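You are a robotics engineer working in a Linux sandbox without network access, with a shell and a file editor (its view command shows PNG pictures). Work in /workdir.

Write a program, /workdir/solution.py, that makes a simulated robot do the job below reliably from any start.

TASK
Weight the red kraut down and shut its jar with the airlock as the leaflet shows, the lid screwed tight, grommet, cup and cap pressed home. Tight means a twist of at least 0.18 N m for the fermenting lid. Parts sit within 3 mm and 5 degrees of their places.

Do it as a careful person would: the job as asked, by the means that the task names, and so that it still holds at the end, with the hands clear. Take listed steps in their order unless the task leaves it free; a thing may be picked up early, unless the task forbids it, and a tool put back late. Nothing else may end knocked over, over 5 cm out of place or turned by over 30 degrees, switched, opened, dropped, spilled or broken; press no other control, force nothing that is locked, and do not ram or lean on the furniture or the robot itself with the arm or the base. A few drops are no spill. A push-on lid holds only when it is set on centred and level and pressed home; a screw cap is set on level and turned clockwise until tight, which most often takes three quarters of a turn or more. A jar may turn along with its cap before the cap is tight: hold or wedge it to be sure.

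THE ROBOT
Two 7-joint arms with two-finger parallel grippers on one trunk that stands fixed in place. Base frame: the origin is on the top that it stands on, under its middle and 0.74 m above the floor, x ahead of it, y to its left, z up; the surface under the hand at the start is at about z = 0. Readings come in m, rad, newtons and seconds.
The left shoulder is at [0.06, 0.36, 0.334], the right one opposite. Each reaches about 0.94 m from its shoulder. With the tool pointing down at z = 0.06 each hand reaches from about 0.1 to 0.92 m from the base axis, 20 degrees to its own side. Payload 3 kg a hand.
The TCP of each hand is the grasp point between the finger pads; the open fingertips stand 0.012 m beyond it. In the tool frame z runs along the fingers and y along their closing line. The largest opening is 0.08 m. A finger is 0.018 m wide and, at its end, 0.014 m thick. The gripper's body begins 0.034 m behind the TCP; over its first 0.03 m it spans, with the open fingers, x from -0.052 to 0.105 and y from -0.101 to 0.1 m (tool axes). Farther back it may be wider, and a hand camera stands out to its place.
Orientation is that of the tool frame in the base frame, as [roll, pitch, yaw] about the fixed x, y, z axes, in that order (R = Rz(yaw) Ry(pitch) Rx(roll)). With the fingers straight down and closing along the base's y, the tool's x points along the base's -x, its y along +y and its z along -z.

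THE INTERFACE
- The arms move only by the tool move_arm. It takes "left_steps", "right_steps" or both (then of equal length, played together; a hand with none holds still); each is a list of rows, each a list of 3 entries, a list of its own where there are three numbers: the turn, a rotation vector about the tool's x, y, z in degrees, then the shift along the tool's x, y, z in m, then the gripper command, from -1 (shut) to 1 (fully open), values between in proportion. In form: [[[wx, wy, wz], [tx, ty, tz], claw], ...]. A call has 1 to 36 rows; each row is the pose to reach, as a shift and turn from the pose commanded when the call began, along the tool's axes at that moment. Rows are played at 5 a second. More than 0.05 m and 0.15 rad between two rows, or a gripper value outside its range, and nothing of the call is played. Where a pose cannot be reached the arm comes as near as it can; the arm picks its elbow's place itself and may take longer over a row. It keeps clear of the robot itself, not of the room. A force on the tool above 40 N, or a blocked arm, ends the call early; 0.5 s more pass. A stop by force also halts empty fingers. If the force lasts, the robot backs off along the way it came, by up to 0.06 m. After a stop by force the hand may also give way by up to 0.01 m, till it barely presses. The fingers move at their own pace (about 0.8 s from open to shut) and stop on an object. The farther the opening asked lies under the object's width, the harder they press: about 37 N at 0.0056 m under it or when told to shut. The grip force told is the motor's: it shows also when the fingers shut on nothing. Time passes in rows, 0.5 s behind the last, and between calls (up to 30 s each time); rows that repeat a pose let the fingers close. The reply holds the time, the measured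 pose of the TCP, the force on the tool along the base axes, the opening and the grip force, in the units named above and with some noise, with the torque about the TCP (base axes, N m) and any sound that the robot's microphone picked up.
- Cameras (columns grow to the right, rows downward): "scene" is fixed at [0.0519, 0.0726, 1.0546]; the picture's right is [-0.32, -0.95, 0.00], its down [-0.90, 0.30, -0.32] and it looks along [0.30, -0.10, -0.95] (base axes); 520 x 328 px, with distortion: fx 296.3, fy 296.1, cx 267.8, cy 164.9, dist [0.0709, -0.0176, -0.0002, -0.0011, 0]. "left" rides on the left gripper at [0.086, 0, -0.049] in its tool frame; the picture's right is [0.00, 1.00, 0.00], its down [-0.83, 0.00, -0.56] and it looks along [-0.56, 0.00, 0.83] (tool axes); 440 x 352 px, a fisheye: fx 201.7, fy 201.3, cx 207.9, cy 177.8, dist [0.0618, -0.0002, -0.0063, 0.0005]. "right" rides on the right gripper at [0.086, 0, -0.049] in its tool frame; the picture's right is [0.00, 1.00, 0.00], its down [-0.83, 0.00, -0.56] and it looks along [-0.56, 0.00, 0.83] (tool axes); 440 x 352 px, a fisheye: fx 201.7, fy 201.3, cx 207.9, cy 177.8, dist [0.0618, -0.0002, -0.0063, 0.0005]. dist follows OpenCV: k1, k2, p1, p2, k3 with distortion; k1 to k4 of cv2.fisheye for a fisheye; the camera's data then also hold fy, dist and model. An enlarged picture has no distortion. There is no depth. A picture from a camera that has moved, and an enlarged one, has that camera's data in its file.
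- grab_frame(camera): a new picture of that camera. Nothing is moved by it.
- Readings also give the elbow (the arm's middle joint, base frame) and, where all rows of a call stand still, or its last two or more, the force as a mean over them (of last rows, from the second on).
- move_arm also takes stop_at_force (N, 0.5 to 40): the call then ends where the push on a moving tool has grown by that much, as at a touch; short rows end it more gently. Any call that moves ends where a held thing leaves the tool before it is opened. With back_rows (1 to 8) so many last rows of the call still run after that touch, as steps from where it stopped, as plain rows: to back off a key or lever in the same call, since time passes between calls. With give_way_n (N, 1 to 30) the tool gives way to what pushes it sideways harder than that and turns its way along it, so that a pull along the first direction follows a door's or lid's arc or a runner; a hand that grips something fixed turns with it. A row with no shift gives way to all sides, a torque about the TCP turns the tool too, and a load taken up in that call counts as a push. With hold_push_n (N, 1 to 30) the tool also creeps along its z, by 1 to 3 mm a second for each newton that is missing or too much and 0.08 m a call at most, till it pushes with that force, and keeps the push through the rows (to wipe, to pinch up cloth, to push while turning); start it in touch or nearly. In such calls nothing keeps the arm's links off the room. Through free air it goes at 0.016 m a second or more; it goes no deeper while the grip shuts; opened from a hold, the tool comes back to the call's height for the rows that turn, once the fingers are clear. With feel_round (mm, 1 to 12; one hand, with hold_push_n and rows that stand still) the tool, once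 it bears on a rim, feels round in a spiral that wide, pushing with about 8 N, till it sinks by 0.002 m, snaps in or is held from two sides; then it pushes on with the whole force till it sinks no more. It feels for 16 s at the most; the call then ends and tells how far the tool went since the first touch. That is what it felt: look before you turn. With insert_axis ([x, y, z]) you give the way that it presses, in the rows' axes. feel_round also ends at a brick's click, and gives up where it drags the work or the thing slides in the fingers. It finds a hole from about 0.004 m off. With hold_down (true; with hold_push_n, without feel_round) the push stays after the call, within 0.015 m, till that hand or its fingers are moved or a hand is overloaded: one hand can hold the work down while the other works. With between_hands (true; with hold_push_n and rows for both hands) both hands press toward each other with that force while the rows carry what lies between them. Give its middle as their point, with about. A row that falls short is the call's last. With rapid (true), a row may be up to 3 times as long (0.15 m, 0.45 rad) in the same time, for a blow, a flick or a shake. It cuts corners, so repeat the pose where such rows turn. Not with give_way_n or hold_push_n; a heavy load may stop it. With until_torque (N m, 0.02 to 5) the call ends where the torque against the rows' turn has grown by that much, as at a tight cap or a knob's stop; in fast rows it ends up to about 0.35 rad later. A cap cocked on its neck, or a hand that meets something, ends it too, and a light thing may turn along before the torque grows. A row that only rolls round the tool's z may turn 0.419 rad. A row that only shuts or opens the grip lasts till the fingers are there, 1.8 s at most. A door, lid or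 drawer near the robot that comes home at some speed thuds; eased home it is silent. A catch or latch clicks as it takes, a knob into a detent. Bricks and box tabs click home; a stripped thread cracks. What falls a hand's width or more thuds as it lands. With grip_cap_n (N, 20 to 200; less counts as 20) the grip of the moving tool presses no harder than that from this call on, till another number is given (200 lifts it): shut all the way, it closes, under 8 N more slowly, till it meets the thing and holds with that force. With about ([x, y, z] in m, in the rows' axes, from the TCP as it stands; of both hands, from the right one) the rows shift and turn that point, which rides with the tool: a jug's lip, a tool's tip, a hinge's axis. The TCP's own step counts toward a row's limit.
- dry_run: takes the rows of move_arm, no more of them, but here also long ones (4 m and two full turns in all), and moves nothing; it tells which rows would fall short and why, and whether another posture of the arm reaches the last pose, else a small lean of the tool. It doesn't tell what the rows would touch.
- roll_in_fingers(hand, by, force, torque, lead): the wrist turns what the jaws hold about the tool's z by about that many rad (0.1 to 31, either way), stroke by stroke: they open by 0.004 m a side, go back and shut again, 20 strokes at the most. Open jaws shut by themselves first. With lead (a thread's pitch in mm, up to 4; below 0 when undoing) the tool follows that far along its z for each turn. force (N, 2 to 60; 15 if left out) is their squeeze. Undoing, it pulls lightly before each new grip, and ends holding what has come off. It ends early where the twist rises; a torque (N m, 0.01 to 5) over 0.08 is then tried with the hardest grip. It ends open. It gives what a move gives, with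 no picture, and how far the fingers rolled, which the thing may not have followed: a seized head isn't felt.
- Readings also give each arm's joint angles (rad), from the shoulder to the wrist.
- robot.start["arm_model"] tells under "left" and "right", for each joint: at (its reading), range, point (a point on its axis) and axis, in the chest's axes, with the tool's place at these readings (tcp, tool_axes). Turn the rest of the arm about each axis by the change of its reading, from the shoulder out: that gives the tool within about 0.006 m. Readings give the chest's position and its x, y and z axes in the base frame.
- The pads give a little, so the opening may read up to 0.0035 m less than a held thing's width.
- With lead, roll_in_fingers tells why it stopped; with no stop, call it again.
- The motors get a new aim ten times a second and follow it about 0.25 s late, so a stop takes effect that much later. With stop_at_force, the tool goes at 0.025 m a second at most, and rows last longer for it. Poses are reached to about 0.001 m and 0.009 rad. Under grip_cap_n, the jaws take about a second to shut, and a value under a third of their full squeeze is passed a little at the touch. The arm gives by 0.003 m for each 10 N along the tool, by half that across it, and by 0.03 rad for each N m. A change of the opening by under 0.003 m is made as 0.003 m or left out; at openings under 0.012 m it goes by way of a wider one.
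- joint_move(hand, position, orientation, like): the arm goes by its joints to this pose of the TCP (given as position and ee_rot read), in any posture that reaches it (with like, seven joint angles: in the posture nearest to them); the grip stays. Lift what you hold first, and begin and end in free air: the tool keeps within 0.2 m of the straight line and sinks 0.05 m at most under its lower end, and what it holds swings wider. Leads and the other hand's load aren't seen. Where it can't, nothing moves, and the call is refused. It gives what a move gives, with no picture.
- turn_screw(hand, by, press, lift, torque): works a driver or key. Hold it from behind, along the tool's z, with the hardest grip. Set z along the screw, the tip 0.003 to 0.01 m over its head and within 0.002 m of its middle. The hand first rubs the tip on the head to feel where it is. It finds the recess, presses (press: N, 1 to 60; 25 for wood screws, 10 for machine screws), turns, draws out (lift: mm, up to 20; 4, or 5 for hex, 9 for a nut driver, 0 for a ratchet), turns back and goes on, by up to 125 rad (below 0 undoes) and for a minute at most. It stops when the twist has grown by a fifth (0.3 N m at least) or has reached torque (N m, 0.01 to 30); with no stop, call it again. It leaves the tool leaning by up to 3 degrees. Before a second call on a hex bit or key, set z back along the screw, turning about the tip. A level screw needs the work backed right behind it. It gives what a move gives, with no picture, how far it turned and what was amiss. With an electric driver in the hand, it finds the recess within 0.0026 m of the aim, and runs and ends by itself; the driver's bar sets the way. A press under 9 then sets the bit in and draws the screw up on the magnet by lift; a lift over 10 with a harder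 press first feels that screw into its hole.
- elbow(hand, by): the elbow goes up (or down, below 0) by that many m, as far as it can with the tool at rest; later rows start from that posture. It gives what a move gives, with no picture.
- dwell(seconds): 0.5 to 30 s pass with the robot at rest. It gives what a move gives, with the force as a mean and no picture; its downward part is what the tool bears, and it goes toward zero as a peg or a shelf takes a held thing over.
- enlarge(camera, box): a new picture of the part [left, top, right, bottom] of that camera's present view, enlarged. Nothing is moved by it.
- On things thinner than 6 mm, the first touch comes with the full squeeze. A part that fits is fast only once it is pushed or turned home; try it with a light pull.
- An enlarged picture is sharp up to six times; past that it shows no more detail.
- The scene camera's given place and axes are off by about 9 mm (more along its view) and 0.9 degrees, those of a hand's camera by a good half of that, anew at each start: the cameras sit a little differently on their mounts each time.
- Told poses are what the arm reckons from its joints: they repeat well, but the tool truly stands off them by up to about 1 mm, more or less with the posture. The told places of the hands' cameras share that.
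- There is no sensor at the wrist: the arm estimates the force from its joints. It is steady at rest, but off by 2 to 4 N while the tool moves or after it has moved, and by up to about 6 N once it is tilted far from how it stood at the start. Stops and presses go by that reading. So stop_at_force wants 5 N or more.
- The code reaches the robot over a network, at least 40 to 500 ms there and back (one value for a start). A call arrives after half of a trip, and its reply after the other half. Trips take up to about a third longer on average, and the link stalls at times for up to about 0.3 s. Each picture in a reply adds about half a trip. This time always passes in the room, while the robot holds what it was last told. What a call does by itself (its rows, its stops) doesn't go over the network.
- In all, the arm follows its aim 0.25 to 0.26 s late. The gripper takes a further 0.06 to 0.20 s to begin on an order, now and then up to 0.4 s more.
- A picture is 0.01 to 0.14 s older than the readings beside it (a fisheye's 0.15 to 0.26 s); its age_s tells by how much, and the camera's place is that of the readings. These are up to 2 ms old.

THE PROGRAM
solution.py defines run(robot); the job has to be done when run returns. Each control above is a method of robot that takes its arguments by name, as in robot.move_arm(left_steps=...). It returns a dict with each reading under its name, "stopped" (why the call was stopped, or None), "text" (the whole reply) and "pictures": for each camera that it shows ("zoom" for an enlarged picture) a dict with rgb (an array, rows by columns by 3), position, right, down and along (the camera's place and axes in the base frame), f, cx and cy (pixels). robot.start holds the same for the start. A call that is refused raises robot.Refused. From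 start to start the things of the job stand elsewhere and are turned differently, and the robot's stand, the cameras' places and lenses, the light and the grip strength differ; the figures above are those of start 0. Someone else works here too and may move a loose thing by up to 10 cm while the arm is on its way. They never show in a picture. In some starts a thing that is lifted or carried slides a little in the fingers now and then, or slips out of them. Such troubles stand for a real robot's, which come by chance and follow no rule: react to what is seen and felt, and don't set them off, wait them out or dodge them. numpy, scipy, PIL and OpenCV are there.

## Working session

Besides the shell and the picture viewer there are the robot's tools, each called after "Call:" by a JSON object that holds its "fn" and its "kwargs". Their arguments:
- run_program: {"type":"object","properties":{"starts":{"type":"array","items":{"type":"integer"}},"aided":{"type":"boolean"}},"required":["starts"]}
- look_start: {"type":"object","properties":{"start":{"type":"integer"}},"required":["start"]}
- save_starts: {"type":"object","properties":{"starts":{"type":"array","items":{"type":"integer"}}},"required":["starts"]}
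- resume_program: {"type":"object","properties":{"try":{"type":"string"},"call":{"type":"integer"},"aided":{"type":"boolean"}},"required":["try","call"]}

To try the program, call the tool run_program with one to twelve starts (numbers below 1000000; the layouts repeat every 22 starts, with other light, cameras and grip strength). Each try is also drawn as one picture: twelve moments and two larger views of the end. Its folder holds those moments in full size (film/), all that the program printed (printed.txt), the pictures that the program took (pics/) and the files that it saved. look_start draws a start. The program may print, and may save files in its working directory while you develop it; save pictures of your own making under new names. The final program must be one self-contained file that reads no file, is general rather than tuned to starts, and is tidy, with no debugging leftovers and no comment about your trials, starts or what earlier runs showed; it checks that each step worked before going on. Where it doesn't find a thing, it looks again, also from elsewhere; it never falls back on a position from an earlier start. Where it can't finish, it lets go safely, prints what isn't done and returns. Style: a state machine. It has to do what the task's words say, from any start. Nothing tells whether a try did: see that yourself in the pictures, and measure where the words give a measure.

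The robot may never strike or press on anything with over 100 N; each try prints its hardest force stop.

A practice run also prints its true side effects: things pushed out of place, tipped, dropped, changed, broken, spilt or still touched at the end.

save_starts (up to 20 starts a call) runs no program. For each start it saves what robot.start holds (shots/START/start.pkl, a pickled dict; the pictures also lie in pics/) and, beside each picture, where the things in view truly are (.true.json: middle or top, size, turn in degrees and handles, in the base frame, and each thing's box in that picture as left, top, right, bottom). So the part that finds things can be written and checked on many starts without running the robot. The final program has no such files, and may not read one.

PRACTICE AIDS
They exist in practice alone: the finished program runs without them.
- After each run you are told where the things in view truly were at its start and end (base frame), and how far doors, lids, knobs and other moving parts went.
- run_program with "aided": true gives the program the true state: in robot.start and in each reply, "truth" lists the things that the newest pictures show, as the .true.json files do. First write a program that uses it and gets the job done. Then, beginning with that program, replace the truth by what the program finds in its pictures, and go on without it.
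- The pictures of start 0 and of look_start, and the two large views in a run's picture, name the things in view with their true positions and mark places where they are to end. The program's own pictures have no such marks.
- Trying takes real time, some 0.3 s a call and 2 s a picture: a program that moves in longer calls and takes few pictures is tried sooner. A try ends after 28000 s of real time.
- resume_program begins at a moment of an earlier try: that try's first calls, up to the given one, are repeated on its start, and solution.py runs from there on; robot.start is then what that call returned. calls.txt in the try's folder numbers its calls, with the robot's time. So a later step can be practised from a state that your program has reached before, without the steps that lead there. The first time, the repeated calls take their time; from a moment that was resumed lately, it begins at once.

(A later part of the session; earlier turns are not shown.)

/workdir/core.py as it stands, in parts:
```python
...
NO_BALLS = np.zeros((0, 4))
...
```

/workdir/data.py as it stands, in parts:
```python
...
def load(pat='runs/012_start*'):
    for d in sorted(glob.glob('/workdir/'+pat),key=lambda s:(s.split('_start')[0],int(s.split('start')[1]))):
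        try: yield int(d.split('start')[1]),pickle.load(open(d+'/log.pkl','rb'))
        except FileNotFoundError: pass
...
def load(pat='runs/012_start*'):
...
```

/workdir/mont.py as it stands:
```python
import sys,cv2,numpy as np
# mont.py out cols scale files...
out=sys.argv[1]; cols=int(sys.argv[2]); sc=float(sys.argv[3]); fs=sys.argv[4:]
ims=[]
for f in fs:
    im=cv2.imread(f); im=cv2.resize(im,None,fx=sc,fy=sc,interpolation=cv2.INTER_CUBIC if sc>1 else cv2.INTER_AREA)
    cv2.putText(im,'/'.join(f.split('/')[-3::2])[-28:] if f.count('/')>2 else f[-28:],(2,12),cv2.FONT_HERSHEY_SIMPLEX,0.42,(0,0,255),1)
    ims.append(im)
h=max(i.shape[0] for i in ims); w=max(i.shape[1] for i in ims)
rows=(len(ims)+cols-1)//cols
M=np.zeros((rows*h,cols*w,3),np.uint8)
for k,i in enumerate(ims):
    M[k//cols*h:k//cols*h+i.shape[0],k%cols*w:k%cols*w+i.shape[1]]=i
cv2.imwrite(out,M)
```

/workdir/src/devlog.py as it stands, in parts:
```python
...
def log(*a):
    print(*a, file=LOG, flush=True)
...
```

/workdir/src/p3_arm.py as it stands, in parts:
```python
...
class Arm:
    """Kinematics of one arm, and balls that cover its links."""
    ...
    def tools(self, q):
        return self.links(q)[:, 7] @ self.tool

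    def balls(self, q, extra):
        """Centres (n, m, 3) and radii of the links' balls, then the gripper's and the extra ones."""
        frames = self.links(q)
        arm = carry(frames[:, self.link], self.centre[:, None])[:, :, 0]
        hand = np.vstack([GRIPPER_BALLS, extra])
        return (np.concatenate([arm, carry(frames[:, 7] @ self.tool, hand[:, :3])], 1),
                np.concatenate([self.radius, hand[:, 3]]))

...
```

```bash
cd /workdir && cat src/p3_arm.py src/p4_hand.py src/devlog.py
```

```text
# ---------------------------------------------------------------- arms and free space

JOINT_WEIGHT = np.array([1.0, 1.0, 0.8, 0.8, 0.5, 0.5, 0.3])
GRIPPER_BALLS = MM * np.array(        # millimetres: centre in the tool's axes and radius
    [[0, y, -66, 42] for y in (-70, -25, 25, 70)] + [[-38, 0, -58, 27], [50, 0, -65, 30], [84, 0, -60, 33]]
    + [[0, 0, -120, 52], [0, 55, -122, 38], [0, 0, -165, 52], [0, 0, -207, 55], [0, 0, -243, 50]])


def gripper_boxes(opening):
    """Fingertips, finger links, body, plug and camera as (low, high) corners in the tool's axes."""
    half = opening / 2 / MM
    boxes = [[[-9, half, -8], [9, half + 14.5, 12]], [[-9, -half - 14.5, -8], [9, -half, 12]],
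             [[-10.5, half, -34], [10.5, half + 25.5, -8]], [[-10.5, -half - 25.5, -34], [10.5, -half, -8]],
             [[-30, -102, -130], [30, 102, -34]], [[-53, -18, -78], [-30, 18, -38]],
             [[30, -28, -90], [107, 28, -34]]]
    return MM * np.array(boxes)


def gripper_points(opening, step=1.0):
    """Points on the faces of the gripper's boxes; with the default step, their corners."""
    out = []
    for low, high in gripper_boxes(opening):
        points = grid(*(spaced(a, b, step) for a, b in zip(low, high)))
        out.append(points[(np.isclose(points, low) | np.isclose(points, high)).any(1)])
    return np.vstack(out)


def gripper_gap(tools, opening, points):
    """Distance from the gripper, at each tool pose, to the nearest of the points."""
    gaps = np.full(len(tools), 0.05)
    boxes = gripper_boxes(opening)
    for i, back in enumerate(inverse(tools)):
        near = carry(back, points)
        near = near[(abs(near - [0.027, 0, -0.06]) < [0.11, 0.13, 0.1]).all(1)]
        if len(near):
            beyond = np.maximum(boxes[:, :1] - near, near - boxes[:, 1:])
            gaps[i] = (norm(np.maximum(beyond, 0)) + np.minimum(beyond.max(-1), 0)).min()
    return gaps


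def angle_about(axis, start, end):
    return np.arctan2(dot(np.cross(start, end), axis), dot(start, end) - dot(start, axis) * dot(end, axis))


def two_turns(first, second, start, end, branch):
    """Angles about two square axes such that turn(first) turn(second) takes start to end; else NaN."""
    a, b = dot(end, first), dot(start, second)
    rest = dot(start, start) - a * a - b * b
    height = branch * np.sqrt(np.where(rest > -1e-6, abs(rest), np.nan))
    middle = a[:, None] * first + b[:, None] * second + height[:, None] * np.cross(first, second)
    return angle_about(first, middle, end), angle_about(second, start, middle)


class Arm:
    """Kinematics of one arm, and balls that cover its links."""

    def __init__(self, side, start):
        model = start["arm_model"][side]
        chest = pose(np.array(start["chest axes"]).T, start["chest position"])
        self.at = np.array(model["at"])
        self.low, self.high = np.array(model["range"]).T
        self.point = carry(chest, np.array(model["point"]))
        self.axis = unit(np.array(model["axis"]) @ chest[:3, :3].T)
        self.tool = chest @ pose(np.array(model["tool_axes"]).T, model["tcp"])
        shoulder, _, upper, elbow, wrist = self.point[:5]
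        fore = wrist + self.axis[4] * ((elbow - wrist) @ self.axis[4])
        hinge = self.axis
        balls = [(0, shoulder - UP * drop, radius) for drop, radius in ((0.27, 0.1), (0.19, 0.075), (0.11, 0.065))]
        balls += [(1, shoulder + hinge[1] * offset, 0.068) for offset in (-0.06, 0.06)]
        balls += [(2, shoulder + (upper - shoulder) * part, 0.063) for part in (0.33, 0.57, 0.8)]
        balls += [(4, elbow + hinge[3] * offset, 0.062) for offset in (-0.05, 0.05)]
        balls += [(5, fore + (wrist - fore) * part + hinge[5] * offset, radius) for part, offset, radius in
                  ((0.2, 0, 0.063), (0.42, 0.01, 0.06), (0.6, 0.07, 0.045), (0.8, 0.085, 0.045),
                   (1, 0.075, 0.058), (1, 0, 0.058))]
        self.link, self.centre, self.radius = (np.array(column) for column in zip(*balls))

    def joint(self, i, angle):
        rotation = turn(self.axis[i], angle)
        return pose(rotation, self.point[i] - rotation @ self.point[i])

    def links(self, q):
        """For postures (n, 7): how the base and each link stand off their places in the model."""
        frames = [np.tile(np.eye(4), (len(q), 1, 1))]
        for i in range(7):
            frames.append(frames[-1] @ self.joint(i, q[:, i] - self.at[i]))
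        return np.stack(frames, 1)

    def tools(self, q):
        return self.links(q)[:, 7] @ self.tool

    def balls(self, q, extra):
        """Centres (n, m, 3) and radii of the links' balls, then the gripper's and the extra ones."""
        frames = self.links(q)
        arm = carry(frames[:, self.link], self.centre[:, None])[:, :, 0]
        hand = np.vstack([GRIPPER_BALLS, extra])
        return (np.concatenate([arm, carry(frames[:, 7] @ self.tool, hand[:, :3])], 1),
                np.concatenate([self.radius, hand[:, 3]]))

    def postures(self, tools, count=48):
        """Closed-form postures for tool poses, for a sweep of the last joint: (pose index, q)."""
        index, last = grid(np.arange(len(tools)), np.linspace(self.low[6] + 0.1, self.high[6] - 0.1, count)).T
        index, last = index.astype(int), last - self.at[6]
        sixth = tools[index] @ inverse(self.tool) @ self.joint(6, -last)
        shoulder, elbow, wrist = self.point[0], self.point[3], self.point[4]
        seen = carry(inverse(sixth), shoulder[None])[:, 0] - wrist
        upper, fore = shoulder - elbow, wrist - elbow
        cosine = (upper @ upper + fore @ fore - dot(seen, seen)) / (2 * norm(upper) * norm(fore))
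        inner = np.arccos(np.where(abs(cosine) < 1, cosine, np.nan))
        bend = angle_about(self.axis[3], fore, upper) - inner
        goal = carry(self.joint(3, -bend), shoulder[None])[:, 0] - wrist
        found = []
        for wrist_branch, shoulder_branch in itertools.product((1, -1), repeat=2):
            roll, pitch = two_turns(self.axis[4], self.axis[5], seen, goal, wrist_branch)
            lower = turn(self.axis[3], bend) @ turn(self.axis[4], roll) @ turn(self.axis[5], pitch)
            third = sixth[:, :3, :3] @ np.swapaxes(lower, 1, 2)
            pan, lift = two_turns(self.axis[0], self.axis[1], np.tile(self.axis[2], (len(last), 1)),
                                  third @ self.axis[2], shoulder_branch)
            rest = np.swapaxes(turn(self.axis[0], pan) @ turn(self.axis[1], lift), 1, 2) @ third
            twist = angle_about(self.axis[2], self.axis[1], rest @ self.axis[1])
            found.append(np.stack([pan, lift, twist, bend, roll, pitch, last], 1) + self.at)
        q = (np.vstack(found) - self.low) % (2 * np.pi) + self.low
        good = self.margin(q) > 0.11
        return np.tile(index, 4)[good], q[good]

    def margin(self, q):
        return np.minimum(q - self.low, self.high - q).min(-1)

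    def strain(self, q):
        """How awkward postures are: near a joint's limit, or far from elbow-up and untwisted."""
        room = np.minimum(q - self.low, self.high - q)
        return ((np.maximum(0.45 - room, 0) / 0.25) ** 2).sum(-1) + (q[:, [0, 2, 4]] ** 2) @ [0.25, 0.35, 0.15]


class Space:
    """Where one arm, with its load, may go: clear of the things, the room and both arms."""

    def __init__(self, arm, load, points, other_balls):
        self.arm, self.load = arm, load
        self.things = cKDTree(points)
        self.other = other_balls

    def gap(self, q, gripper=True):
        """Least clearance of each posture; without gripper, of the links behind the gripper only."""
        centres, radii = self.arm.balls(q, self.load)
        links = len(self.arm.radius)
        keep = np.arange(5, len(radii)) if gripper else np.r_[5:links, links + 7:links + len(GRIPPER_BALLS)]
        moving, size = centres[:, keep], radii[keep]
        x, y, z = np.moveaxis(moving, -1, 0)
        room = [z - BOARD, REACH_X - x, x - BEHIND_X, REACH_Y[1] - y, y - REACH_Y[0],
                np.maximum(SHELF[0] - x, SHELF[1] - z),
                np.hypot(np.maximum(x - 0.06 + 0.2 * np.maximum(z - 0.12, 0), 0), np.maximum(abs(y) - 0.05, 0)),
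                self.things.query(moving, distance_upper_bound=0.16)[0],
                (norm(moving[:, :, None] - self.other[0]) - self.other[1]).min(-1) - 0.01]
        own = norm(centres[:, links - 2:, None] - centres[:, None, :7]) - radii[links - 2:, None] - radii[:7]
        return np.minimum((np.min(room, 0) - size).min(1), own.min((1, 2)) - 0.018)

    def clear_between(self, a, b, margin):
        return self.gap(a + (b - a) * spaced(0, 1, 0.05 / max(abs(b - a).max(), 0.05))[:, None]).min() >= margin

    def route(self, start, goal, rng):
        """Postures from start to goal whose straight joint moves are clear; None if none is found."""
        ends = np.array([start, goal])
        margin = min(0.02, self.gap(ends).min() - 0.003)
        if self.clear_between(start, goal, margin):
            return ends
        raised = shift(UP * np.array([[0.05], [0.1], [0.17]]))[:, None] @ self.arm.tools(ends)
        near = start + (goal - start) * rng.random((900, 1))
        near += rng.normal(size=near.shape) * rng.uniform(0.1, 0.8, (len(near), 1))
        nodes = np.vstack([self.arm.postures(raised.reshape(-1, 4, 4), 24)[1], near[self.arm.margin(near) > 0.1]])
        nodes = np.vstack([ends, nodes[self.gap(nodes) > 0.025][:350]])
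        cost = norm((nodes[:, None] - nodes) * JOINT_WEIGHT) + 0.25
        checked = set()
        for _ in range(400):
            length, before = dijkstra(cost, indices=0, return_predecessors=True)
            if length[1] > 99:
                break
            path = [1]
            while path[-1]:
                path.append(before[path[-1]])
            for a, b in zip(path, path[1:]):
                if (a, b) not in checked and not self.clear_between(nodes[a], nodes[b], margin):
                    cost[a, b] = cost[b, a] = 999
                    break
                checked.add((a, b))
            else:
                return nodes[path[::-1]]
        return None


# ---------------------------------------------------------------- the hands

OPEN = 0.08                           # the largest opening
NO_BALLS = np.zeros((0, 4))


class Hand:
    """Moves one arm and takes its camera's pictures. Both hands share one set of readings."""

    def __init__(self, robot, side, readings):
        self.robot, self.side, self.readings = robot, side, readings
        self.arm = Arm(side, robot.start)
        self.outward = 1 if side == "left" else -1
        self.asked_opening = OPEN
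        self.load = None              # what the hand holds, as a body in the tool's axes
        picture = robot.start["pictures"].get(side) or self.call("grab_frame", camera=side)["pictures"][side]
        self.lens = Lens(picture)
        self.mount = inverse(self.tool) @ told_camera(picture)

    def call(self, control, **arguments):
        try:
            reply = getattr(self.robot, control)(**arguments)
        except self.robot.Refused as refusal:
            raise Setback(f"{control} was refused: {refusal}") from None
        self.readings.update(reply)
        return reply

    def reading(self, name):
        return np.array(self.readings[f"{self.side}_{name}"], float)

    @property
    def tool(self):
        return pose(Rotation.from_euler("xyz", self.reading("ee_rot")).as_matrix(), self.reading("position"))

    @property
    def posture(self):
        return self.reading("joint angles")

    @property
    def opening(self):
        return float(self.reading("width"))

    def extra_balls(self, opening=None, load=None):
        """Balls that cover the fingers and the load."""
        half = (self.opening if opening is None else opening) / 2
        balls = [[0, side * (half + out), z, radius]
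                 for side in (1, -1) for out, z, radius in ((0.007, 0.002, 0.014), (0.014, -0.02, 0.018))]
        load = load or self.load
        if load:
            points = load.points()
            cells = np.unique(np.floor((points - points.min(0)) / 0.03), axis=0, return_inverse=True)[1].ravel()
            for cell in range(cells.max() + 1):
                centre = points[cells == cell].mean(0)
                balls.append([*centre, norm(points[cells == cell] - centre).max()])
        return np.array(balls)

    def balls(self):
        centres, radii = self.arm.balls(self.posture[None], self.extra_balls())
        return centres[0], radii

    def rows(self, goal, step, hold):
        """Rows along the straight line from the tool's pose to the goal."""
        change = inverse(self.tool) @ goal
        spin, offset = Rotation.from_matrix(change[:3, :3]).as_rotvec(degrees=True), change[:3, 3]
        count = int(np.ceil(max(min(norm(offset) / step, 36 - hold), norm(offset) / 0.048, norm(spin) / 7, 1)))
        claw = float(np.clip(2 * self.asked_opening / OPEN - 1, -1, 1))
        return [[(spin * part).tolist(), (offset * part).tolist(), claw]
                for part in np.minimum(np.arange(1, count + hold + 1) / count, 1)]

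    def line(self, goal, step=0.025, hold=0, **options):
        return self.call("move_arm", **{f"{self.side}_steps": self.rows(goal, step, hold)}, **options)

    def can_reach(self, goal):
        reply = self.call("dry_run", **{f"{self.side}_steps": self.rows(goal, 0.025, 0)})
        return not reply.get(f"{self.side} hand would fall short")

    def set_opening(self, opening, **options):
        self.asked_opening = min(opening, OPEN)
        claw = 2 * self.asked_opening / OPEN - 1
        return self.call("move_arm", **{f"{self.side}_steps": [[[0, 0, 0], [0, 0, 0], claw]] * 3}, **options)

    def hop(self, start, goal):
        """A straight move of the joints, in pieces over which the tool stays near its chord."""
        tools = self.arm.tools(np.linspace(start, goal, 9))
        path = tools[:, :3, 3]
        if (norm(path - np.linspace(path[0], path[-1], 9)).max() > 0.08 or abs(goal - start).max() > 1.8
                or path[:, 2].min() < path[[0, -1], 2].min() - 0.02):
            self.hop(start, (start + goal) / 2)
            self.hop((start + goal) / 2, goal)
            return
        reply = self.call("joint_move", hand=self.side, position=path[-1].tolist(), like=goal.tolist(),
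                          orientation=Rotation.from_matrix(tools[-1, :3, :3]).as_euler("xyz").tolist())
        if reply["stopped"]:
            raise Setback(f"the {self.side} arm was stopped: {reply['stopped']}")

    def rest(self, seconds=0.5):
        self.call("dwell", seconds=seconds)

    def picture(self, points=None):
        """The camera's whole picture, or an enlargement of the part that shows the points."""
        if points is None:
            return self.call("grab_frame", camera=self.side)["pictures"][self.side]
        pixels = self.lens.pixels(carry(inverse(self.tool @ self.mount), points))
        middle = (pixels.min(0) + pixels.max(0)) / 2
        half = np.clip(np.ptp(pixels, axis=0).max() / 2 + 8, 37, 150)
        middle = np.clip(middle, half, self.lens.size - half)
        box = [int(edge) for edge in (*(middle - half), *(middle + half))]
        return self.call("enlarge", camera=self.side, box=box)["pictures"]["zoom"]

    def view(self, points=None):
        return View(self.picture(points), self.tool, self.mount, self.opening)

    def calibrate_camera(self):
        """Finds how the camera really sits on the tool; tells whether the fingers fitted."""
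        shots = []
        for opening in (0.012, 0.04, OPEN):
            self.set_opening(opening)
            self.rest()
            shots.append((self.picture(carry(self.tool, finger_edges(max(opening, 0.04))[0])), self.opening))
        mount, share = calibrate(shots, self.mount)
        if share > 0.5:
            self.mount = mount
        return share > 0.5


class Rig:
    """Both hands, and what is known of the things round them."""

    def __init__(self, robot):
        self.readings = dict(robot.start)
        self.hands = [Hand(robot, side, self.readings) for side in SIDES]
        self.bodies = {}              # shape: where it was last seen, unless it is held
        self.fixtures = grid(spaced(0.45, 0.7, 0.025), spaced(-0.5, 0.45, 0.025), spaced(0.03, 0.28, 0.05))
        self.rng = np.random.default_rng(0)

    def other(self, hand):
        return self.hands[hand is self.hands[0]]

    def points(self, *but):
        return np.vstack([self.fixtures] + [body.points() for shape, body in self.bodies.items() if shape not in but])

    def space(self, hand, opening=None, load=None):
        return Space(hand.arm, hand.extra_balls(opening, load), self.points(), self.other(hand).balls())

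    def travel(self, hand, posture):
        """Takes the arm to a posture, round everything that is known."""
        for _ in range(3):
            if abs(hand.posture - posture).max() < 0.02:
                return
            path = self.space(hand).route(hand.posture, posture, self.rng)
            if path is None:
                continue
            for stop in path[1:]:
                hand.hop(hand.posture, stop)
                if abs(hand.posture - stop).max() > 0.3:
                    break
            if norm(hand.tool[:3, 3] - hand.arm.tools(posture[None])[0, :3, 3]) < 0.01:
                return
        raise Setback(f"no free way for the {hand.side} arm")

    def ranked(self, hand, tools, costs=0.0, space=None, gripper=True, each=3):
        """Clear postures for the tool poses, the best first: (cost, pose index, posture)."""
        index, q = hand.arm.postures(tools, 120)
        cost = (costs + np.zeros(len(tools)))[index] + hand.arm.strain(q) + 0.25 * norm((q - hand.posture) * JOINT_WEIGHT)
        order = np.argsort(cost)
        space, taken = space or self.space(hand), np.zeros(len(tools), int)
        for chunk in np.array_split(order, len(order) // 300 + 1):
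            chunk = chunk[taken[index[chunk]] < each]
            for i in chunk[space.gap(q[chunk], gripper) > 0.008] if len(chunk) else ():
                taken[index[i]] += 1
                if taken[index[i]] <= each:
                    yield cost[i], index[i], q[i]

    def go(self, hand, tools, costs=0.0):
        """Takes the hand to the best of the tool poses that it can get to; tells which."""
        trouble = Setback(f"the {hand.side} hand cannot get there")
        for _, index, posture in itertools.islice(self.ranked(hand, tools, costs, each=1), 5):
            try:
                self.travel(hand, posture)
                return index
            except Setback as setback:
                trouble = setback
        raise trouble

    def park(self, hand):
        places = grid([0.3, 0.36], hand.outward * np.array([0.42, 0.47]), [0.36, 0.42])
        if norm(places - hand.tool[:3, 3]).min() > 0.03:
            self.go(hand, pose(pointing_down(spaced(-60, 60, 30))[:, None], places).reshape(-1, 4, 4))


import pickle, time, traceback
np.set_printoptions(precision=4, suppress=True, linewidth=200)
LOG = open('log.txt', 'w'); STORE = []; TRUTH = {}; HOPS = []
def log(*a):
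    print(*a, file=LOG, flush=True)
NAMES = {'kraut jar': JAR, 'packing disc': DISC, 'pickling weight': WEIGHT, 'jar seal': SEAL, 'fermenting lid': LID,
         'rubber grommet': GROMMET, 'airlock cup': CUP, 'airlock bell': BELL, 'airlock cap': CAP}
_call = Hand.call
NCALL = [0]
def call(self, control, **k):
    t = time.time(); NCALL[0] += 1
    short = {a: (f'{len(v)} rows to {np.round(v[-1][0], 1)} {np.round(np.array(v[-1][1]) * 1e3, 1)} {v[-1][2]:.2f}' if a.endswith('_steps') else (np.round(v, 3).tolist() if isinstance(v, list) else v)) for a, v in k.items() if a not in ('like', 'orientation', 'hand', 'camera')}
    q0 = self.posture
    try:
        r = _call(self, control, **k)
        if 'like' in k: HOPS.append((self.side, q0, np.array(k['like']), self.posture))
    except Setback as e:
        if 'like' in k: HOPS.append((self.side, q0, np.array(k['like']), None))
        log(f'  #{NCALL[0]} {self.side} {control} {short} REFUSED {e}'); raise
    for th in r.get('truth', []): TRUTH[th['name']] = th
    if control in ('move_arm', 'joint_move', 'roll_in_fingers'):
        extra = [l for l in r['text'].split('\n') if not l.startswith(('left_', 'right_', 'clock', 'chest', 'left joints allow', 'right joints allow'))]
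        dq = f" dq {abs(self.posture - k['like']).max():.2f}" if 'like' in k else ''
        log(f"  #{NCALL[0]} t{r['clock']:.0f} {self.side} {control} {short} -> {self.reading('position')} F{self.reading('force').round(1)} T{self.reading('torque').round(2)} w{self.opening:.4f} g{self.reading('gripper_force'):.0f}{dq} {' | '.join(extra)[:400]}")
    elif control == 'dry_run' and r.get(f'{self.side} hand would fall short'):
        log(f"  #{NCALL[0]} dry {short} {r['text'][:400]}")
    return r
Hand.call = call
_view = Hand.view
TAG = ['']
def view(self, points=None):
    picture = self.picture(points)
    args = (picture, self.tool, self.mount, self.opening)
    STORE.append((TAG[0], self.side, args, NCALL[0], dict(TRUTH)))
    v = View(*args); v.number = len(STORE) - 1
    return v
Hand.view = view
def dump():
    pickle.dump(dict(store=STORE, hops=HOPS, truth=TRUTH), open('log.pkl', 'wb'))
```

```bash
cd /workdir; cat src/dev1.py; cat data.py; cat mock.py; ls shots/0 start0/pics runs; cat runs/013_start3/calls.txt
```

```text
def run(robot):
    try:
        rig = Rig(robot)
        for th in robot.start.get('truth', []): TRUTH[th['name']] = th
        for hand in rig.hands:
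            log(hand.side, hand.tool[:3, 3], hand.posture, rig.space(hand).gap(hand.posture[None]))
            t = hand.tool
            if t[2, 3] < 0.37: hand.line(shift(UP * (0.37 - t[2, 3])) @ t)
            t = hand.tool
            if t[0, 3] > 0.5: hand.line(shift(X * (0.5 - t[0, 3])) @ t, step=0.04)
        for hand in rig.hands:
            rig.park(hand)
        for hand in rig.hands:
            for n, (x, y, yaw) in enumerate(((0.33, 0.30, 0), (0.26, 0.1, 0), (0.36, 0.42, 0))):
                rig.go(hand, pose(pointing_down([yaw, yaw + 10, yaw - 10], 22), [x, hand.outward * y, 0.33]), np.array([0, 1, 1]))
                if n == 0:
                    log('calib', hand.calibrate_camera(), (inverse(hand.told_mount) @ hand.mount)[:3, 3])
                hand.rest(); TAG[0] = 'survey'; hand.view()
            rig.park(hand)
        for name, shape in NAMES.items():
            if name in TRUTH: rig.bodies[shape] = Body.around(shape, np.array(TRUTH[name]['centre']), UP)
        th = TRUTH['kraut jar leaflet']
        f = grid(spaced(-0.1, 0.1, 0.02), spaced(-0.22, 0.22, 0.02), spaced(0.01, 0.27, 0.02))
        rig.fixtures = f[f[:, 2] < (f[:, 0] + 0.11) * 1.73] + [th['centre'][0], th['centre'][1], 0]
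        for hand in rig.hands:
            for shape, body in list(rig.bodies.items()):
                if (body.foot[1] > 0.05) != (hand.side == 'left'): continue
                used = []
                for lean, back in ((0, 0.08), (-10, 0.075), (25, 0.1)):
                    yaws = spaced(-180, 165, 15)
                    name = [n for n in NAMES if NAMES[n] is shape][0]
                    body = rig.bodies[shape] = Body.around(shape, np.array(TRUTH[name]['centre']), UP)
                    back += 0.07 * (shape is JAR)
                    tools = pose(pointing_down(yaws, lean), body.at(shape.height * 0.7)) @ shift([0.03 * (shape is JAR), 0, -back])
                    cost = sum((3 * np.maximum(np.cos(np.radians(yaws - u)), 0) for u in used), np.zeros(len(yaws)))
                    try:
                        used.append(yaws[rig.go(hand, tools, cost)])
                    except Setback as e:
                        log('setback', shape.name, e); continue
                    hand.picture(); TAG[0] = shape.name
                    body = Body.around(shape, np.array(TRUTH[name]['centre']), UP)
                    hand.view(body.middle + shape.reach * 1.25 * np.vstack([np.eye(3), -np.eye(3)]))
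            rig.park(hand)
    except Exception:
        log(traceback.format_exc()); print(traceback.format_exc()[-600:])
    dump()
import sys,pickle,glob; sys.path.insert(0,'/workdir')
from core import *
np.set_printoptions(precision=2,suppress=True,linewidth=170)
NAMES = {'kraut jar': JAR, 'packing disc': DISC, 'pickling weight': WEIGHT, 'jar seal': SEAL, 'fermenting lid': LID,
         'rubber grommet': GROMMET, 'airlock cup': CUP, 'airlock bell': BELL, 'airlock cap': CAP}
NAME={v:k for k,v in NAMES.items()}
def load(pat='runs/012_start*'):
    for d in sorted(glob.glob('/workdir/'+pat),key=lambda s:(s.split('_start')[0],int(s.split('start')[1]))):
        try: yield int(d.split('start')[1]),pickle.load(open(d+'/log.pkl','rb'))
        except FileNotFoundError: pass
def draw(view,bodies,size=330,others=(),col=(0,0,255)):
    im=np.clip(view.rgb[...,::-1],0,255).astype(np.uint8); k=size/im.shape[1]
    im=cv2.resize(im,None,fx=k,fy=k,interpolation=cv2.INTER_CUBIC if k>1 else cv2.INTER_AREA)
    for b in bodies:
        if b is None: continue
        P,T=b.edges(view.eye,7/k/view.scale(b.middle)); vis=np.isinf(b.first_hit(P,unit(view.eye-P),0.0005))&~view.covered(P,others)
        for u in view.pixels(P[vis]):
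            if abs(u).max()<2000: cv2.circle(im,tuple(np.round(((u+.5)*k-.5)*16).astype(int)),13,(255,255,0) if b.shape.colour in('red','magenta','orange') else col,-1,cv2.LINE_AA,4)
    return im
def sheet(ims,cols,name='v/m.png'):
    h=max(i.shape[0] for i in ims); w=max(i.shape[1] for i in ims); M=np.zeros((-(-len(ims)//cols)*h,cols*w,3),np.uint8)
    for k,i in enumerate(ims): M[k//cols*h:k//cols*h+i.shape[0],k%cols*w:k%cols*w+i.shape[1]]=i if i.ndim==3 else i[...,None]
    cv2.imwrite('/workdir/'+name,M)
def label(im,t):
    cv2.putText(im,t,(2,12),cv2.FONT_HERSHEY_SIMPLEX,0.42,(255,0,255),1); return im
import re
_load=load
def load(pat='runs/012_start*'):
    for k,L in _load(pat):
        if '012' in pat:   # these logs predate taking the tool's place from the readings
            pos={}
            for l in open(f'/workdir/runs/012_start{k}/log.txt'):
                m=re.match(r'  #(\d+) t\d+ (\w+) .*-> \[(.*?)\]',l)
                if m: pos[int(m[1])]=(m[2],np.array(m[3].split(),float))
            for s in L['store']: s[2][1][:3,3]=pos[max(i for i in pos if i<s[3] and pos[i][0]==s[1])][1]
        yield k,L
# kinematic stand-in for the robot, to catch slips of the pen before a real try
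import sys,pickle,json,os,glob,numpy as np
os.makedirs('/tmp/mock',exist_ok=True)
k=sys.argv[1]; start=pickle.load(open(f'/workdir/shots/{k}/start.pkl','rb'))
truth={t['name']:t for f in glob.glob(f'/workdir/shots/{k}/pics/*.true.json') for t in json.load(open(f))['things']}
zoom=[r for t,r in pickle.load(open('/workdir/runs/008_start0/log.pkl','rb')) if t=='fing_left'][0]['pictures']['zoom']
os.chdir('/tmp/mock'); exec(compile(open('/workdir/solution.py').read(),'solution.py','exec'))
class Mock:
    class Refused(Exception): pass
    def __init__(s):
        s.start=dict(start,truth=list(truth.values())); s.r=dict(s.start); s.arm={h:Arm(h,start) for h in SIDES}
    def T(s,h): return pose(Rotation.from_euler('xyz',s.r[h+'_ee_rot']).as_matrix(),s.r[h+'_position'])
    def set(s,h,T,like):
        _,q=s.arm[h].postures(T[None],300)
        if len(q): s.r[h+'_joint angles']=q[norm(q-like).argmin()]
        s.r[h+'_position']=T[:3,3]; s.r[h+'_ee_rot']=Rotation.from_matrix(T[:3,:3]).as_euler('xyz')
    def rep(s): return dict(s.r,text='',pictures={})
    def joint_move(s,hand,position,orientation,like): s.set(hand,pose(Rotation.from_euler('xyz',orientation).as_matrix(),position),like); return s.rep()
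    def move_arm(s,**k):
        for h in SIDES:
            if h+'_steps' in k:
                w,t,c=k[h+'_steps'][-1]; s.set(h,s.T(h)@pose(Rotation.from_rotvec(w,degrees=True).as_matrix(),t),s.r[h+'_joint angles']); s.r[h+'_width']=(c+1)*0.04
        return s.rep()
    def dwell(s,**k): return s.rep()
    dry_run=roll_in_fingers=dwell
    def enlarge(s,camera,box): return dict(pictures={'zoom':zoom},text='',stopped=None)
    def grab_frame(s,camera): return dict(s.rep(),pictures={camera:start['pictures'][camera]})
run(Mock())
runs:
002_start2
003_start0
004_start0
005_start0
006_start0
007_start0
008_start0
008_start1
008_start2
008_start3
008_start4
008_start5
008_start8
008_start9
009_start4
010_start0
011_start0
012_start1
012_start11
012_start14
012_start17
012_start2
012_start3
012_start4
012_start5
012_start6
012_start9
013_start3

shots/0:
pics
start.pkl

start0/pics:
000_left.json
000_left.png
000_right.json
000_right.png
000_scene.json
000_scene.png
1 1.3 s move_arm
2 2.5 s move_arm
3 3.5 s move_arm
4 5.8 s joint_move
5 7.5 s joint_move
6 9.5 s move_arm
7 11.3 s move_arm
8 16.1 s joint_move
```

View /workdir/start0/pics/000_scene.png

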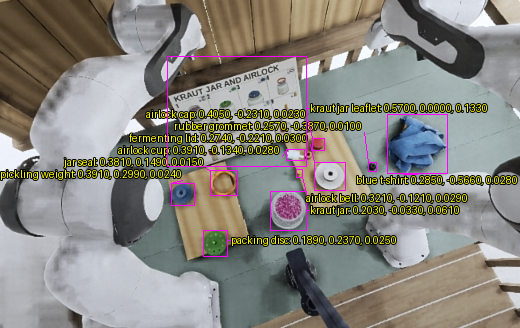

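```bash
cd /workdir && ls -t v | head -80; python3 - <<'E'
import json,glob,numpy as np
np.set_printoptions(precision=3,suppress=True,linewidth=200)
for k in range(20):
    T={t['name']:t for f in glob.glob(f'shots/{k}/pics/*.true.json') for t in json.load(open(f))['things']}
    print(k,' '.join(f"{n.split()[-1][:4]}{np.round(np.array(T[n].get('centre',T[n].get('top')))*1000).astype(int).tolist()}" for n in sorted(T) ).replace(', ',','))
print(T['airlock cup'])
E
```

```text
m.png
col.pkl
poses.pkl
m2.png
fing.pkl
ba.pkl
sc_all.png
sc4.png
sc3.png
sc2.png
sc1.png
sc0.png
0 bell[321,-121,29] cap[405,-231,23] cup[391,-134,28] t-sh[285,-566,28] lid[274,-221,30] seal[381,149,15] jar[203,-33,61] leaf[570,0,133] disc[189,237,25] weig[391,299,24] grom[257,-387,10]
1 bell[283,-312,29] cap[427,-324,23] cup[434,-257,28] t-sh[285,-566,28] lid[235,-216,30] seal[376,135,15] jar[272,-41,61] leaf[582,37,133] boar[311,-245,15] disc[177,197,25] weig[278,356,21] grom[328,-310,20]
2 bell[311,-355,19] cap[369,-141,23] cup[334,-300,28] lid[240,-200,30] seal[309,186,15] jar[204,-7,61] leaf[590,1,133] boar[315,-230,15] disc[218,322,25] weig[347,315,24] grom[432,-110,10]
3 bell[376,-231,29] cap[467,-334,19] cup[359,-352,24] t-sh[285,-566,28] lid[271,-177,30] seal[349,195,15] jar[346,-4,61] leaf[587,-22,133] boar[315,-230,15] disc[154,239,23] weig[291,327,24] grom[336,-291,20]
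4 bell[320,-165,29] cap[343,-310,23] cup[409,-262,28] lid[236,-204,30] seal[397,141,15] jar[269,-9,61] leaf[577,64,133] boar[315,230,5] disc[152,237,22] weig[284,318,24] grom[423,-201,20]
5 bell[425,-98,10] cap[434,-324,23] cup[282,-328,28] lid[265,-196,30] seal[314,201,15] jar[219,24,61] leaf[580,9,133] boar[286,274,5] disc[169,258,25] weig[293,338,24] grom[478,-251,10]
6 bell[300,-462,9] cap[337,-258,23] cup[356,-310,28] t-sh[285,-666,28] lid[240,-300,30] seal[399,247,15] jar[202,-67,61] leaf[587,-77,133] boar[294,174,5] disc[328,98,25] weig[199,193,24] grom[432,-252,20]
7 bell[447,-154,29] cap[457,-264,23] cup[359,-210,28] lid[240,-200,30] seal[339,224,15] jar[312,11,61] leaf[570,0,133] boar[315,230,5] disc[191,287,25] weig[155,182,22] grom[344,-322,20]
8 bell[322,-175,29] cap[439,-319,23] cup[387,-240,28] lid[240,-200,30] seal[352,154,15] jar[207,-15,61] leaf[586,17,133] boar[315,-230,15] disc[166,241,25] weig[327,345,22] grom[324,-260,20]
9 bell[350,-307,29] cap[407,-270,23] cup[367,-65,18] lid[246,-175,30] seal[359,192,15] jar[307,3,61] leaf[591,20,133] boar[309,-238,15] disc[159,237,25] weig[281,353,24] grom[260,-344,20]
10 bell[432,-202,29] cap[346,-261,23] cup[258,-298,28] t-sh[285,-566,28] lid[257,-137,30] seal[386,226,15] jar[346,18,61] leaf[588,30,133] boar[315,-230,15] disc[268,175,25] weig[268,338,24] grom[322,-353,10]
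11 bell[381,-302,29] cap[411,-106,18] cup[419,-168,28] t-sh[285,-566,28] lid[276,-141,30] seal[403,301,15] jar[282,18,61] leaf[589,11,133] boar[315,-230,15] weig[269,216,24] grom[356,-248,20]
12 bell[417,-217,29] cap[379,-75,23] cup[363,-188,28] lid[240,-150,30] seal[395,240,15] jar[275,50,61] leaf[584,60,133] boar[315,280,5] disc[216,181,25] weig[344,352,24] grom[353,-243,20]
13 bell[377,-131,29] cap[422,-244,23] cup[433,-135,28] lid[265,-192,30] seal[395,190,15] jar[346,-1,61] leaf[579,52,133] boar[315,230,5] weig[343,322,24] grom[275,-296,20]
14 bell[416,-237,29] cap[361,-346,23] cup[569,-413,17] t-sh[285,-666,28] lid[288,-241,30] seal[352,36,15] jar[257,-108,61] leaf[582,-160,133] boar[315,130,5] disc[362,226,25] weig[214,227,24] grom[285,-408,20]
15 bell[387,-131,29] cap[386,-339,23] cup[324,-155,28] t-sh[285,-566,28] lid[256,-313,30] seal[381,343,15] jar[289,-25,61] leaf[583,-46,133] boar[314,-233,15] disc[173,256,25] weig[383,208,24] grom[438,-174,20]
16 bell[446,-431,29] cap[345,-418,23] cup[364,-245,28] t-sh[285,-666,28] lid[240,-300,30] seal[365,80,15] jar[342,-111,61] leaf[577,-52,133] boar[315,-330,15] disc[163,124,25] weig[321,238,24] grom[262,-434,20]
17 bell[441,-189,29] cap[455,-312,23] cup[402,-161,28] t-sh[285,-566,28] lid[240,-200,30] seal[346,152,15] jar[234,-10,61] leaf[583,-16,133] boar[309,235,5] disc[215,145,25] weig[317,328,24] grom[269,-381,10]
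18 bell[405,-231,29] cap[447,-299,23] cup[380,-148,28] lid[253,-194,30] seal[380,194,15] jar[279,9,61] leaf[579,55,133] boar[298,228,5] disc[243,167,25] weig[334,309,24] grom[263,-298,20]
19 bell[370,-306,29] cap[449,-262,23] cup[478,-333,24] t-sh[285,-566,28] lid[284,-151,30] seal[393,318,15] jar[257,22,61] leaf[570,0,133] boar[315,-230,15] disc[173,223,25] weig[286,249,24] grom[403,-137,20]
{'name': 'airlock cup', 'centre': [0.478, -0.333, 0.024], 'size': [0.035, 0.035, 0.066], 'yaw': 32.0, 'tilt': 107, 'foot_top_z': [-0.006, 0.054], 'box': [-19, 78, 10, 118]}
```

```bash
cd /workdir && ls runs/00[2-7]*/pics | head -80; python3 - <<'E'
import json,glob,numpy as np
for k in range(20):
    T={t['name']:t for f in glob.glob(f'shots/{k}/pics/*.true.json') for t in json.load(open(f))['things']}
    print(k,' '.join(f"{n.split()[-1][:4]}:{T[n].get('tilt',0)}/{T[n].get('yaw',0):.0f}" for n in sorted(T) if T[n].get('tilt',0)))
E
```

```text
runs/002_start2/pics:
000_left.json
000_left.png
000_right.json
000_right.png
000_scene.json
000_scene.png

runs/003_start0/pics:
000_left.json
000_left.png
000_right.json
000_right.png
000_scene.json
000_scene.png
002_scene.json
002_scene.png

runs/004_start0/pics:
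000_left.json
000_left.png
000_right.json
000_right.png
000_scene.json
000_scene.png
002_zoom.json
002_zoom.png
005_right.json
005_right.png
006_zoom.json
006_zoom.png
007_zoom.json
007_zoom.png
008_zoom.json
008_zoom.png
009_zoom.json
009_zoom.png
010_zoom.json
010_zoom.png
011_zoom.json
011_zoom.png
012_zoom.json
012_zoom.png

runs/005_start0/pics:
000_left.json
000_left.png
000_right.json
000_right.png
000_scene.json
000_scene.png
004_zoom.json
004_zoom.png
007_zoom.json
007_zoom.png
010_zoom.json
010_zoom.png
012_zoom.json
012_zoom.png
014_zoom.json
014_zoom.png
018_zoom.json
018_zoom.png
020_zoom.json
020_zoom.png
024_zoom.json
024_zoom.png
027_zoom.json
027_zoom.png
030_zoom.json
030_zoom.png
033_zoom.json
033_zoom.png
035_zoom.json
035_zoom.png
038_zoom.json
038_zoom.png
040_zoom.json
040_zoom.png

0 cup:90/-114 grom:180/78
1 cup:90/-57 weig:11/136
2 cup:90/104
3 cap:19/145 cup:108/-90 disc:12/-102
4 cup:90/135 disc:11/100
5 bell:90/-8 cup:90/12
6 bell:90/-179 cup:90/-154
7 cup:90/-47 weig:13/-93
8 cup:90/-67 weig:13/-170
9 cup:90/-111
10 cup:90/-56
11 cap:18/-77 cup:90/43
12 cup:90/-79
13 cup:90/146
14 cup:90/-177
15 cup:90/138
16 cup:90/-170
17 cup:90/-77 grom:180/73
18 cup:90/-171
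19 cup:107/32
```

```bash
cd /workdir && python3 mont.py v/m.png 3 0.8 runs/004_start0/pics/00[6-9]_zoom.png runs/004_start0/pics/01[0-2]_zoom.png runs/004_start0/pics/005_right.png
```

```text
(no output)
```

View /workdir/v/m.png

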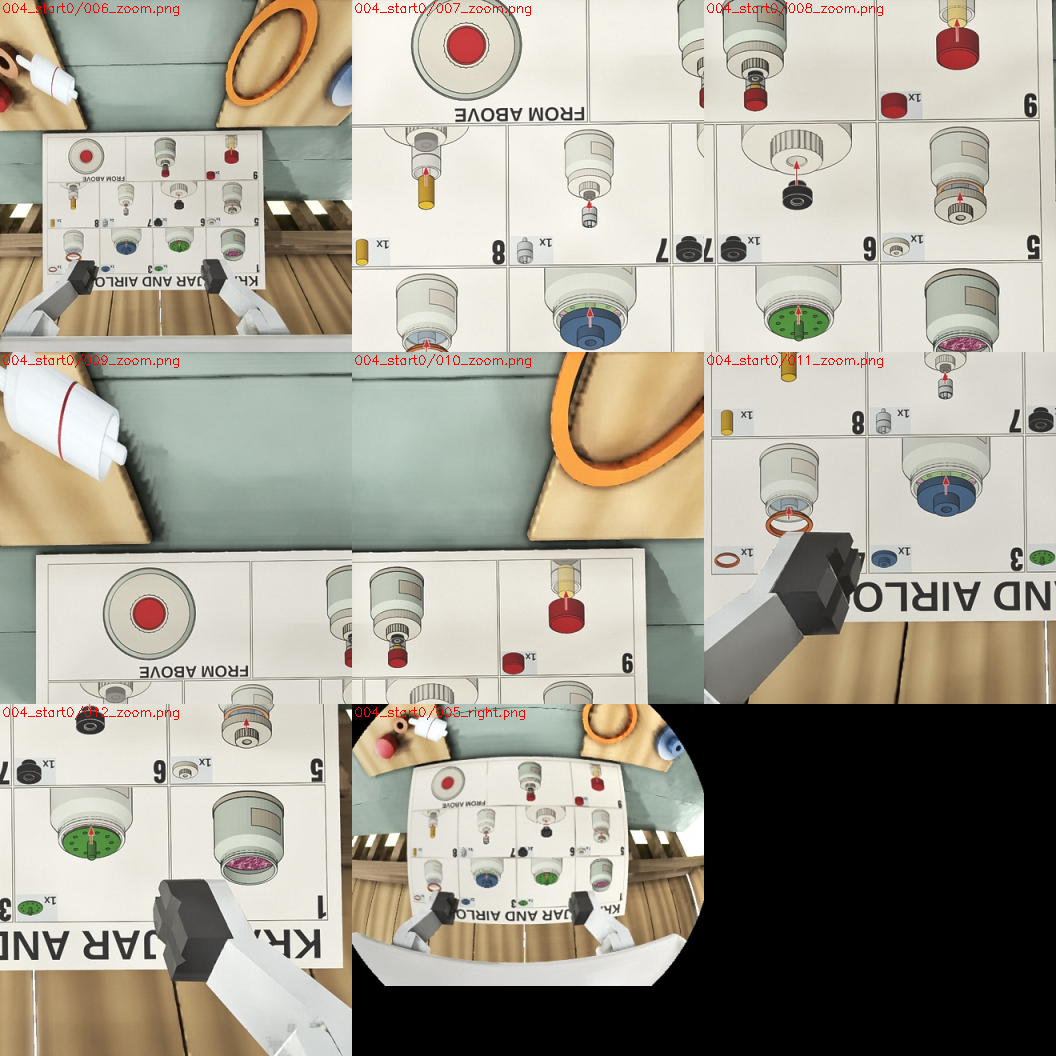

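```bash
cd /workdir && cat /tmp/t_find.py; python3 - <<'E'
from data import *
st=pickle.load(open('shots/3/start.pkl','rb'))
A=Arm('left',st); print(A.low,A.high,A.at); print(A.point*1e3); print(A.axis); print(A.tool)
L=pickle.load(open('runs/013_start3/log.pkl','rb'))
for h in L['hops']: print(h)
q=L['hops'][-1][2]; print(A.tools(q[None])[0]); c,r=A.balls(q[None],NO_BALLS); print(np.c_[c[0],r]*1e3)
E
```

```text
import sys,time,os; os.environ['OMP_NUM_THREADS']=os.environ['OPENBLAS_NUM_THREADS']='1'; sys.path.insert(0,'/workdir')
from data import *
from multiprocessing import Pool
cv2.setNumThreads(1)
PO=pickle.load(open('v/poses.pkl','rb'))
def one(a):
    k,L=a; bad=[]
    sv=[s for s in L['store'] if s[0]=='survey']; th=L['truth']['kraut jar leaflet']
    G={h:View(*[s for s in sv if s[1]==h][0][2]).balance() for h in SIDES}
    t=time.time(); lf=Leaflet(th['centre'][0]-0.0965,th['centre'][1],np.radians(th['yaw']+90))
    out=f'{k} '
    for sh in (JAR,)+PARTS:
        S=[s for s in L['store'] if s[0]==sh.name]
        if not S or (sys.argv[1:] and sh.name.split()[-1] not in sys.argv): continue
        ref=[Body(sh,f,a) for kk,f,a in PO[sh.name] if kk==k][0]; S=[s for s in S if s[4][NAME[sh]]['centre']==S[-1][4][NAME[sh]]['centre']]
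        if sh is BELL and k in (5,6): ref=Body.around(sh,ref.middle,-ref.axis)
        W=[View(*s[2],G[s[1]]) for s in S]; out+=sh.name[:4]+' '
        for vs in [[w] for w in W]+[W[:2]]:
            pl=sightings(sh,vs,ref.middle,0.08,0.11 if sh is JAR else 0.025,[lf])
            if not pl: out+='none,'; continue
            if sh is JAR: b=fit(slide(Body(JAR,pl[0]*[1,1,0]),vs,0.03),vs,STANDING,FINE[1:]); m=0
            else: b,m=identify(sh,vs,pl[0],[lf])
            e=b.middle-ref.middle; a=degrees_between(b.axis,ref.axis); ok=confirmed(b,vs,[lf])
            if norm(e)>0.003 or a>6 or not ok or (sh is JAR and norm(e[:2])>0.0007):
                f,tt=evidence(b,vs,[lf]); out+=f"[{len(vs)}v e{norm(e)*1e3:.1f} a{a:.0f} m{m*1e3:.0f} q{f/tt:.2f} o{overlap(b,vs,[lf]):.2f}]"; bad.append(label(draw(vs[0],[b],210),f'{k} {len(vs)}v e{norm(e)*1e3:.1f} a{a:.0f} {ok}'))
            elif len(vs)>1: out+='%.0f,'%(m*1e3)
    return out+' t%.1f'%(time.time()-t),bad
R=Pool(2).map(one,list(load())); bad=sum([r[1] for r in R],[])
print('\n'.join(r[0] for r in R),len(bad)); sheet(bad[:21],7)
[-2.86 -1.73 -2.86  0.1  -2.86 -0.58 -3.65] [2.86 1.73 2.86 3.04 2.86 3.12 2.08] [ 0.39  0.08  0.11  2.06 -0.01  1.01  0.51]
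[[ 59.86 360.12 333.8 ]
 [ 59.86 360.12 333.8 ]
 [ 82.36 350.83 648.9 ]
 [154.28 310.86 642.6 ]
 [476.25 130.99 507.4 ]
 [476.25 130.99 507.4 ]
 [552.96  87.92 400.4 ]]
[[ 0.    0.   -1.  ]
 [ 0.38  0.92  0.  ]
 [-0.07  0.03 -1.  ]
 [ 0.48  0.87 -0.01]
 [-0.74  0.41  0.53]
 [ 0.49  0.87  0.  ]
 [-0.   -0.    1.  ]]
[[-1.   -0.    0.    0.55]
 [-0.    1.    0.    0.09]
 [-0.    0.   -1.    0.3 ]
 [ 0.    0.    0.    1.  ]]
('left', array([ 0.41, -0.12,  0.14,  2.1 ,  0.02,  1.15,  0.54]), array([ 0.  , -0.83, -0.15,  2.56, -0.11,  1.41,  0.44]), array([ 0.01, -0.83, -0.15,  2.56, -0.11,  1.41,  0.44]))
('right', array([-0.12, -0.43, -0.  ,  2.42,  0.  ,  1.16, -0.13]), array([-0.13, -0.82, -0.05,  2.56, -0.04,  1.4 , -0.16]), array([-0.13, -0.82, -0.05,  2.56, -0.04,  1.4 , -0.16]))
('left', array([ 0.  , -0.83, -0.15,  2.56, -0.11,  1.41,  0.45]), array([ 0.21, -0.44,  0.22,  2.67,  1.32,  1.61, -0.72]), array([ 0.23, -0.44,  0.2 ,  2.68,  1.32,  1.6 , -0.72]))
('left', array([ 0.23, -0.44,  0.2 ,  2.68,  1.32,  1.6 , -0.72]), array([ 0.28, -0.1 ,  0.19,  2.72,  2.23,  1.83, -1.09]), None)
[[-1.   -0.    0.    0.38]
 [ 0.   -0.5  -0.87 -0.  ]
 [ 0.   -0.87  0.5   0.4 ]
 [ 0.    0.    0.    1.  ]]
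[[ 59.86 360.12  63.8  100.  ]
 [ 59.86 360.12 143.8   75.  ]
 [ 59.86 360.12 223.8   65.  ]
 [ 43.14 302.5  333.8   68.  ]
 [ 76.57 417.75 333.8   68.  ]
 [ 49.84 363.04 437.57  63.  ]
 [ 42.55 365.16 513.04  63.  ]
 [ 35.57 367.2  585.36  63.  ]
 [ 80.13 287.12 655.45  62.  ]
 [125.26 376.34 657.31  62.  ]
 [200.86 282.6  630.65  63.  ]
 [230.03 262.57 553.28  60.  ]
 [208.02 234.13 469.1   45.  ]
 [229.3  214.54 396.39  45.  ]
 [272.71 200.77 333.74  58.  ]
 [339.11 218.21 363.94  58.  ]
 [380.    92.16 427.62  42.  ]
 [380.    69.66 388.64  42.  ]
 [380.    44.66 345.34  42.  ]
 [380.    22.16 306.37  42.  ]
 [418.    50.23 370.99  27.  ]
 [330.    56.29 367.49  30.  ]
 [296.    51.96 369.99  33.  ]
 [380.   103.92 339.99  52.  ]
 [380.    78.15 291.36  38.  ]
 [380.   142.89 317.49  52.  ]
 [380.   179.27 296.49  55.  ]
 [380.   210.44 278.49  50.  ]]
```

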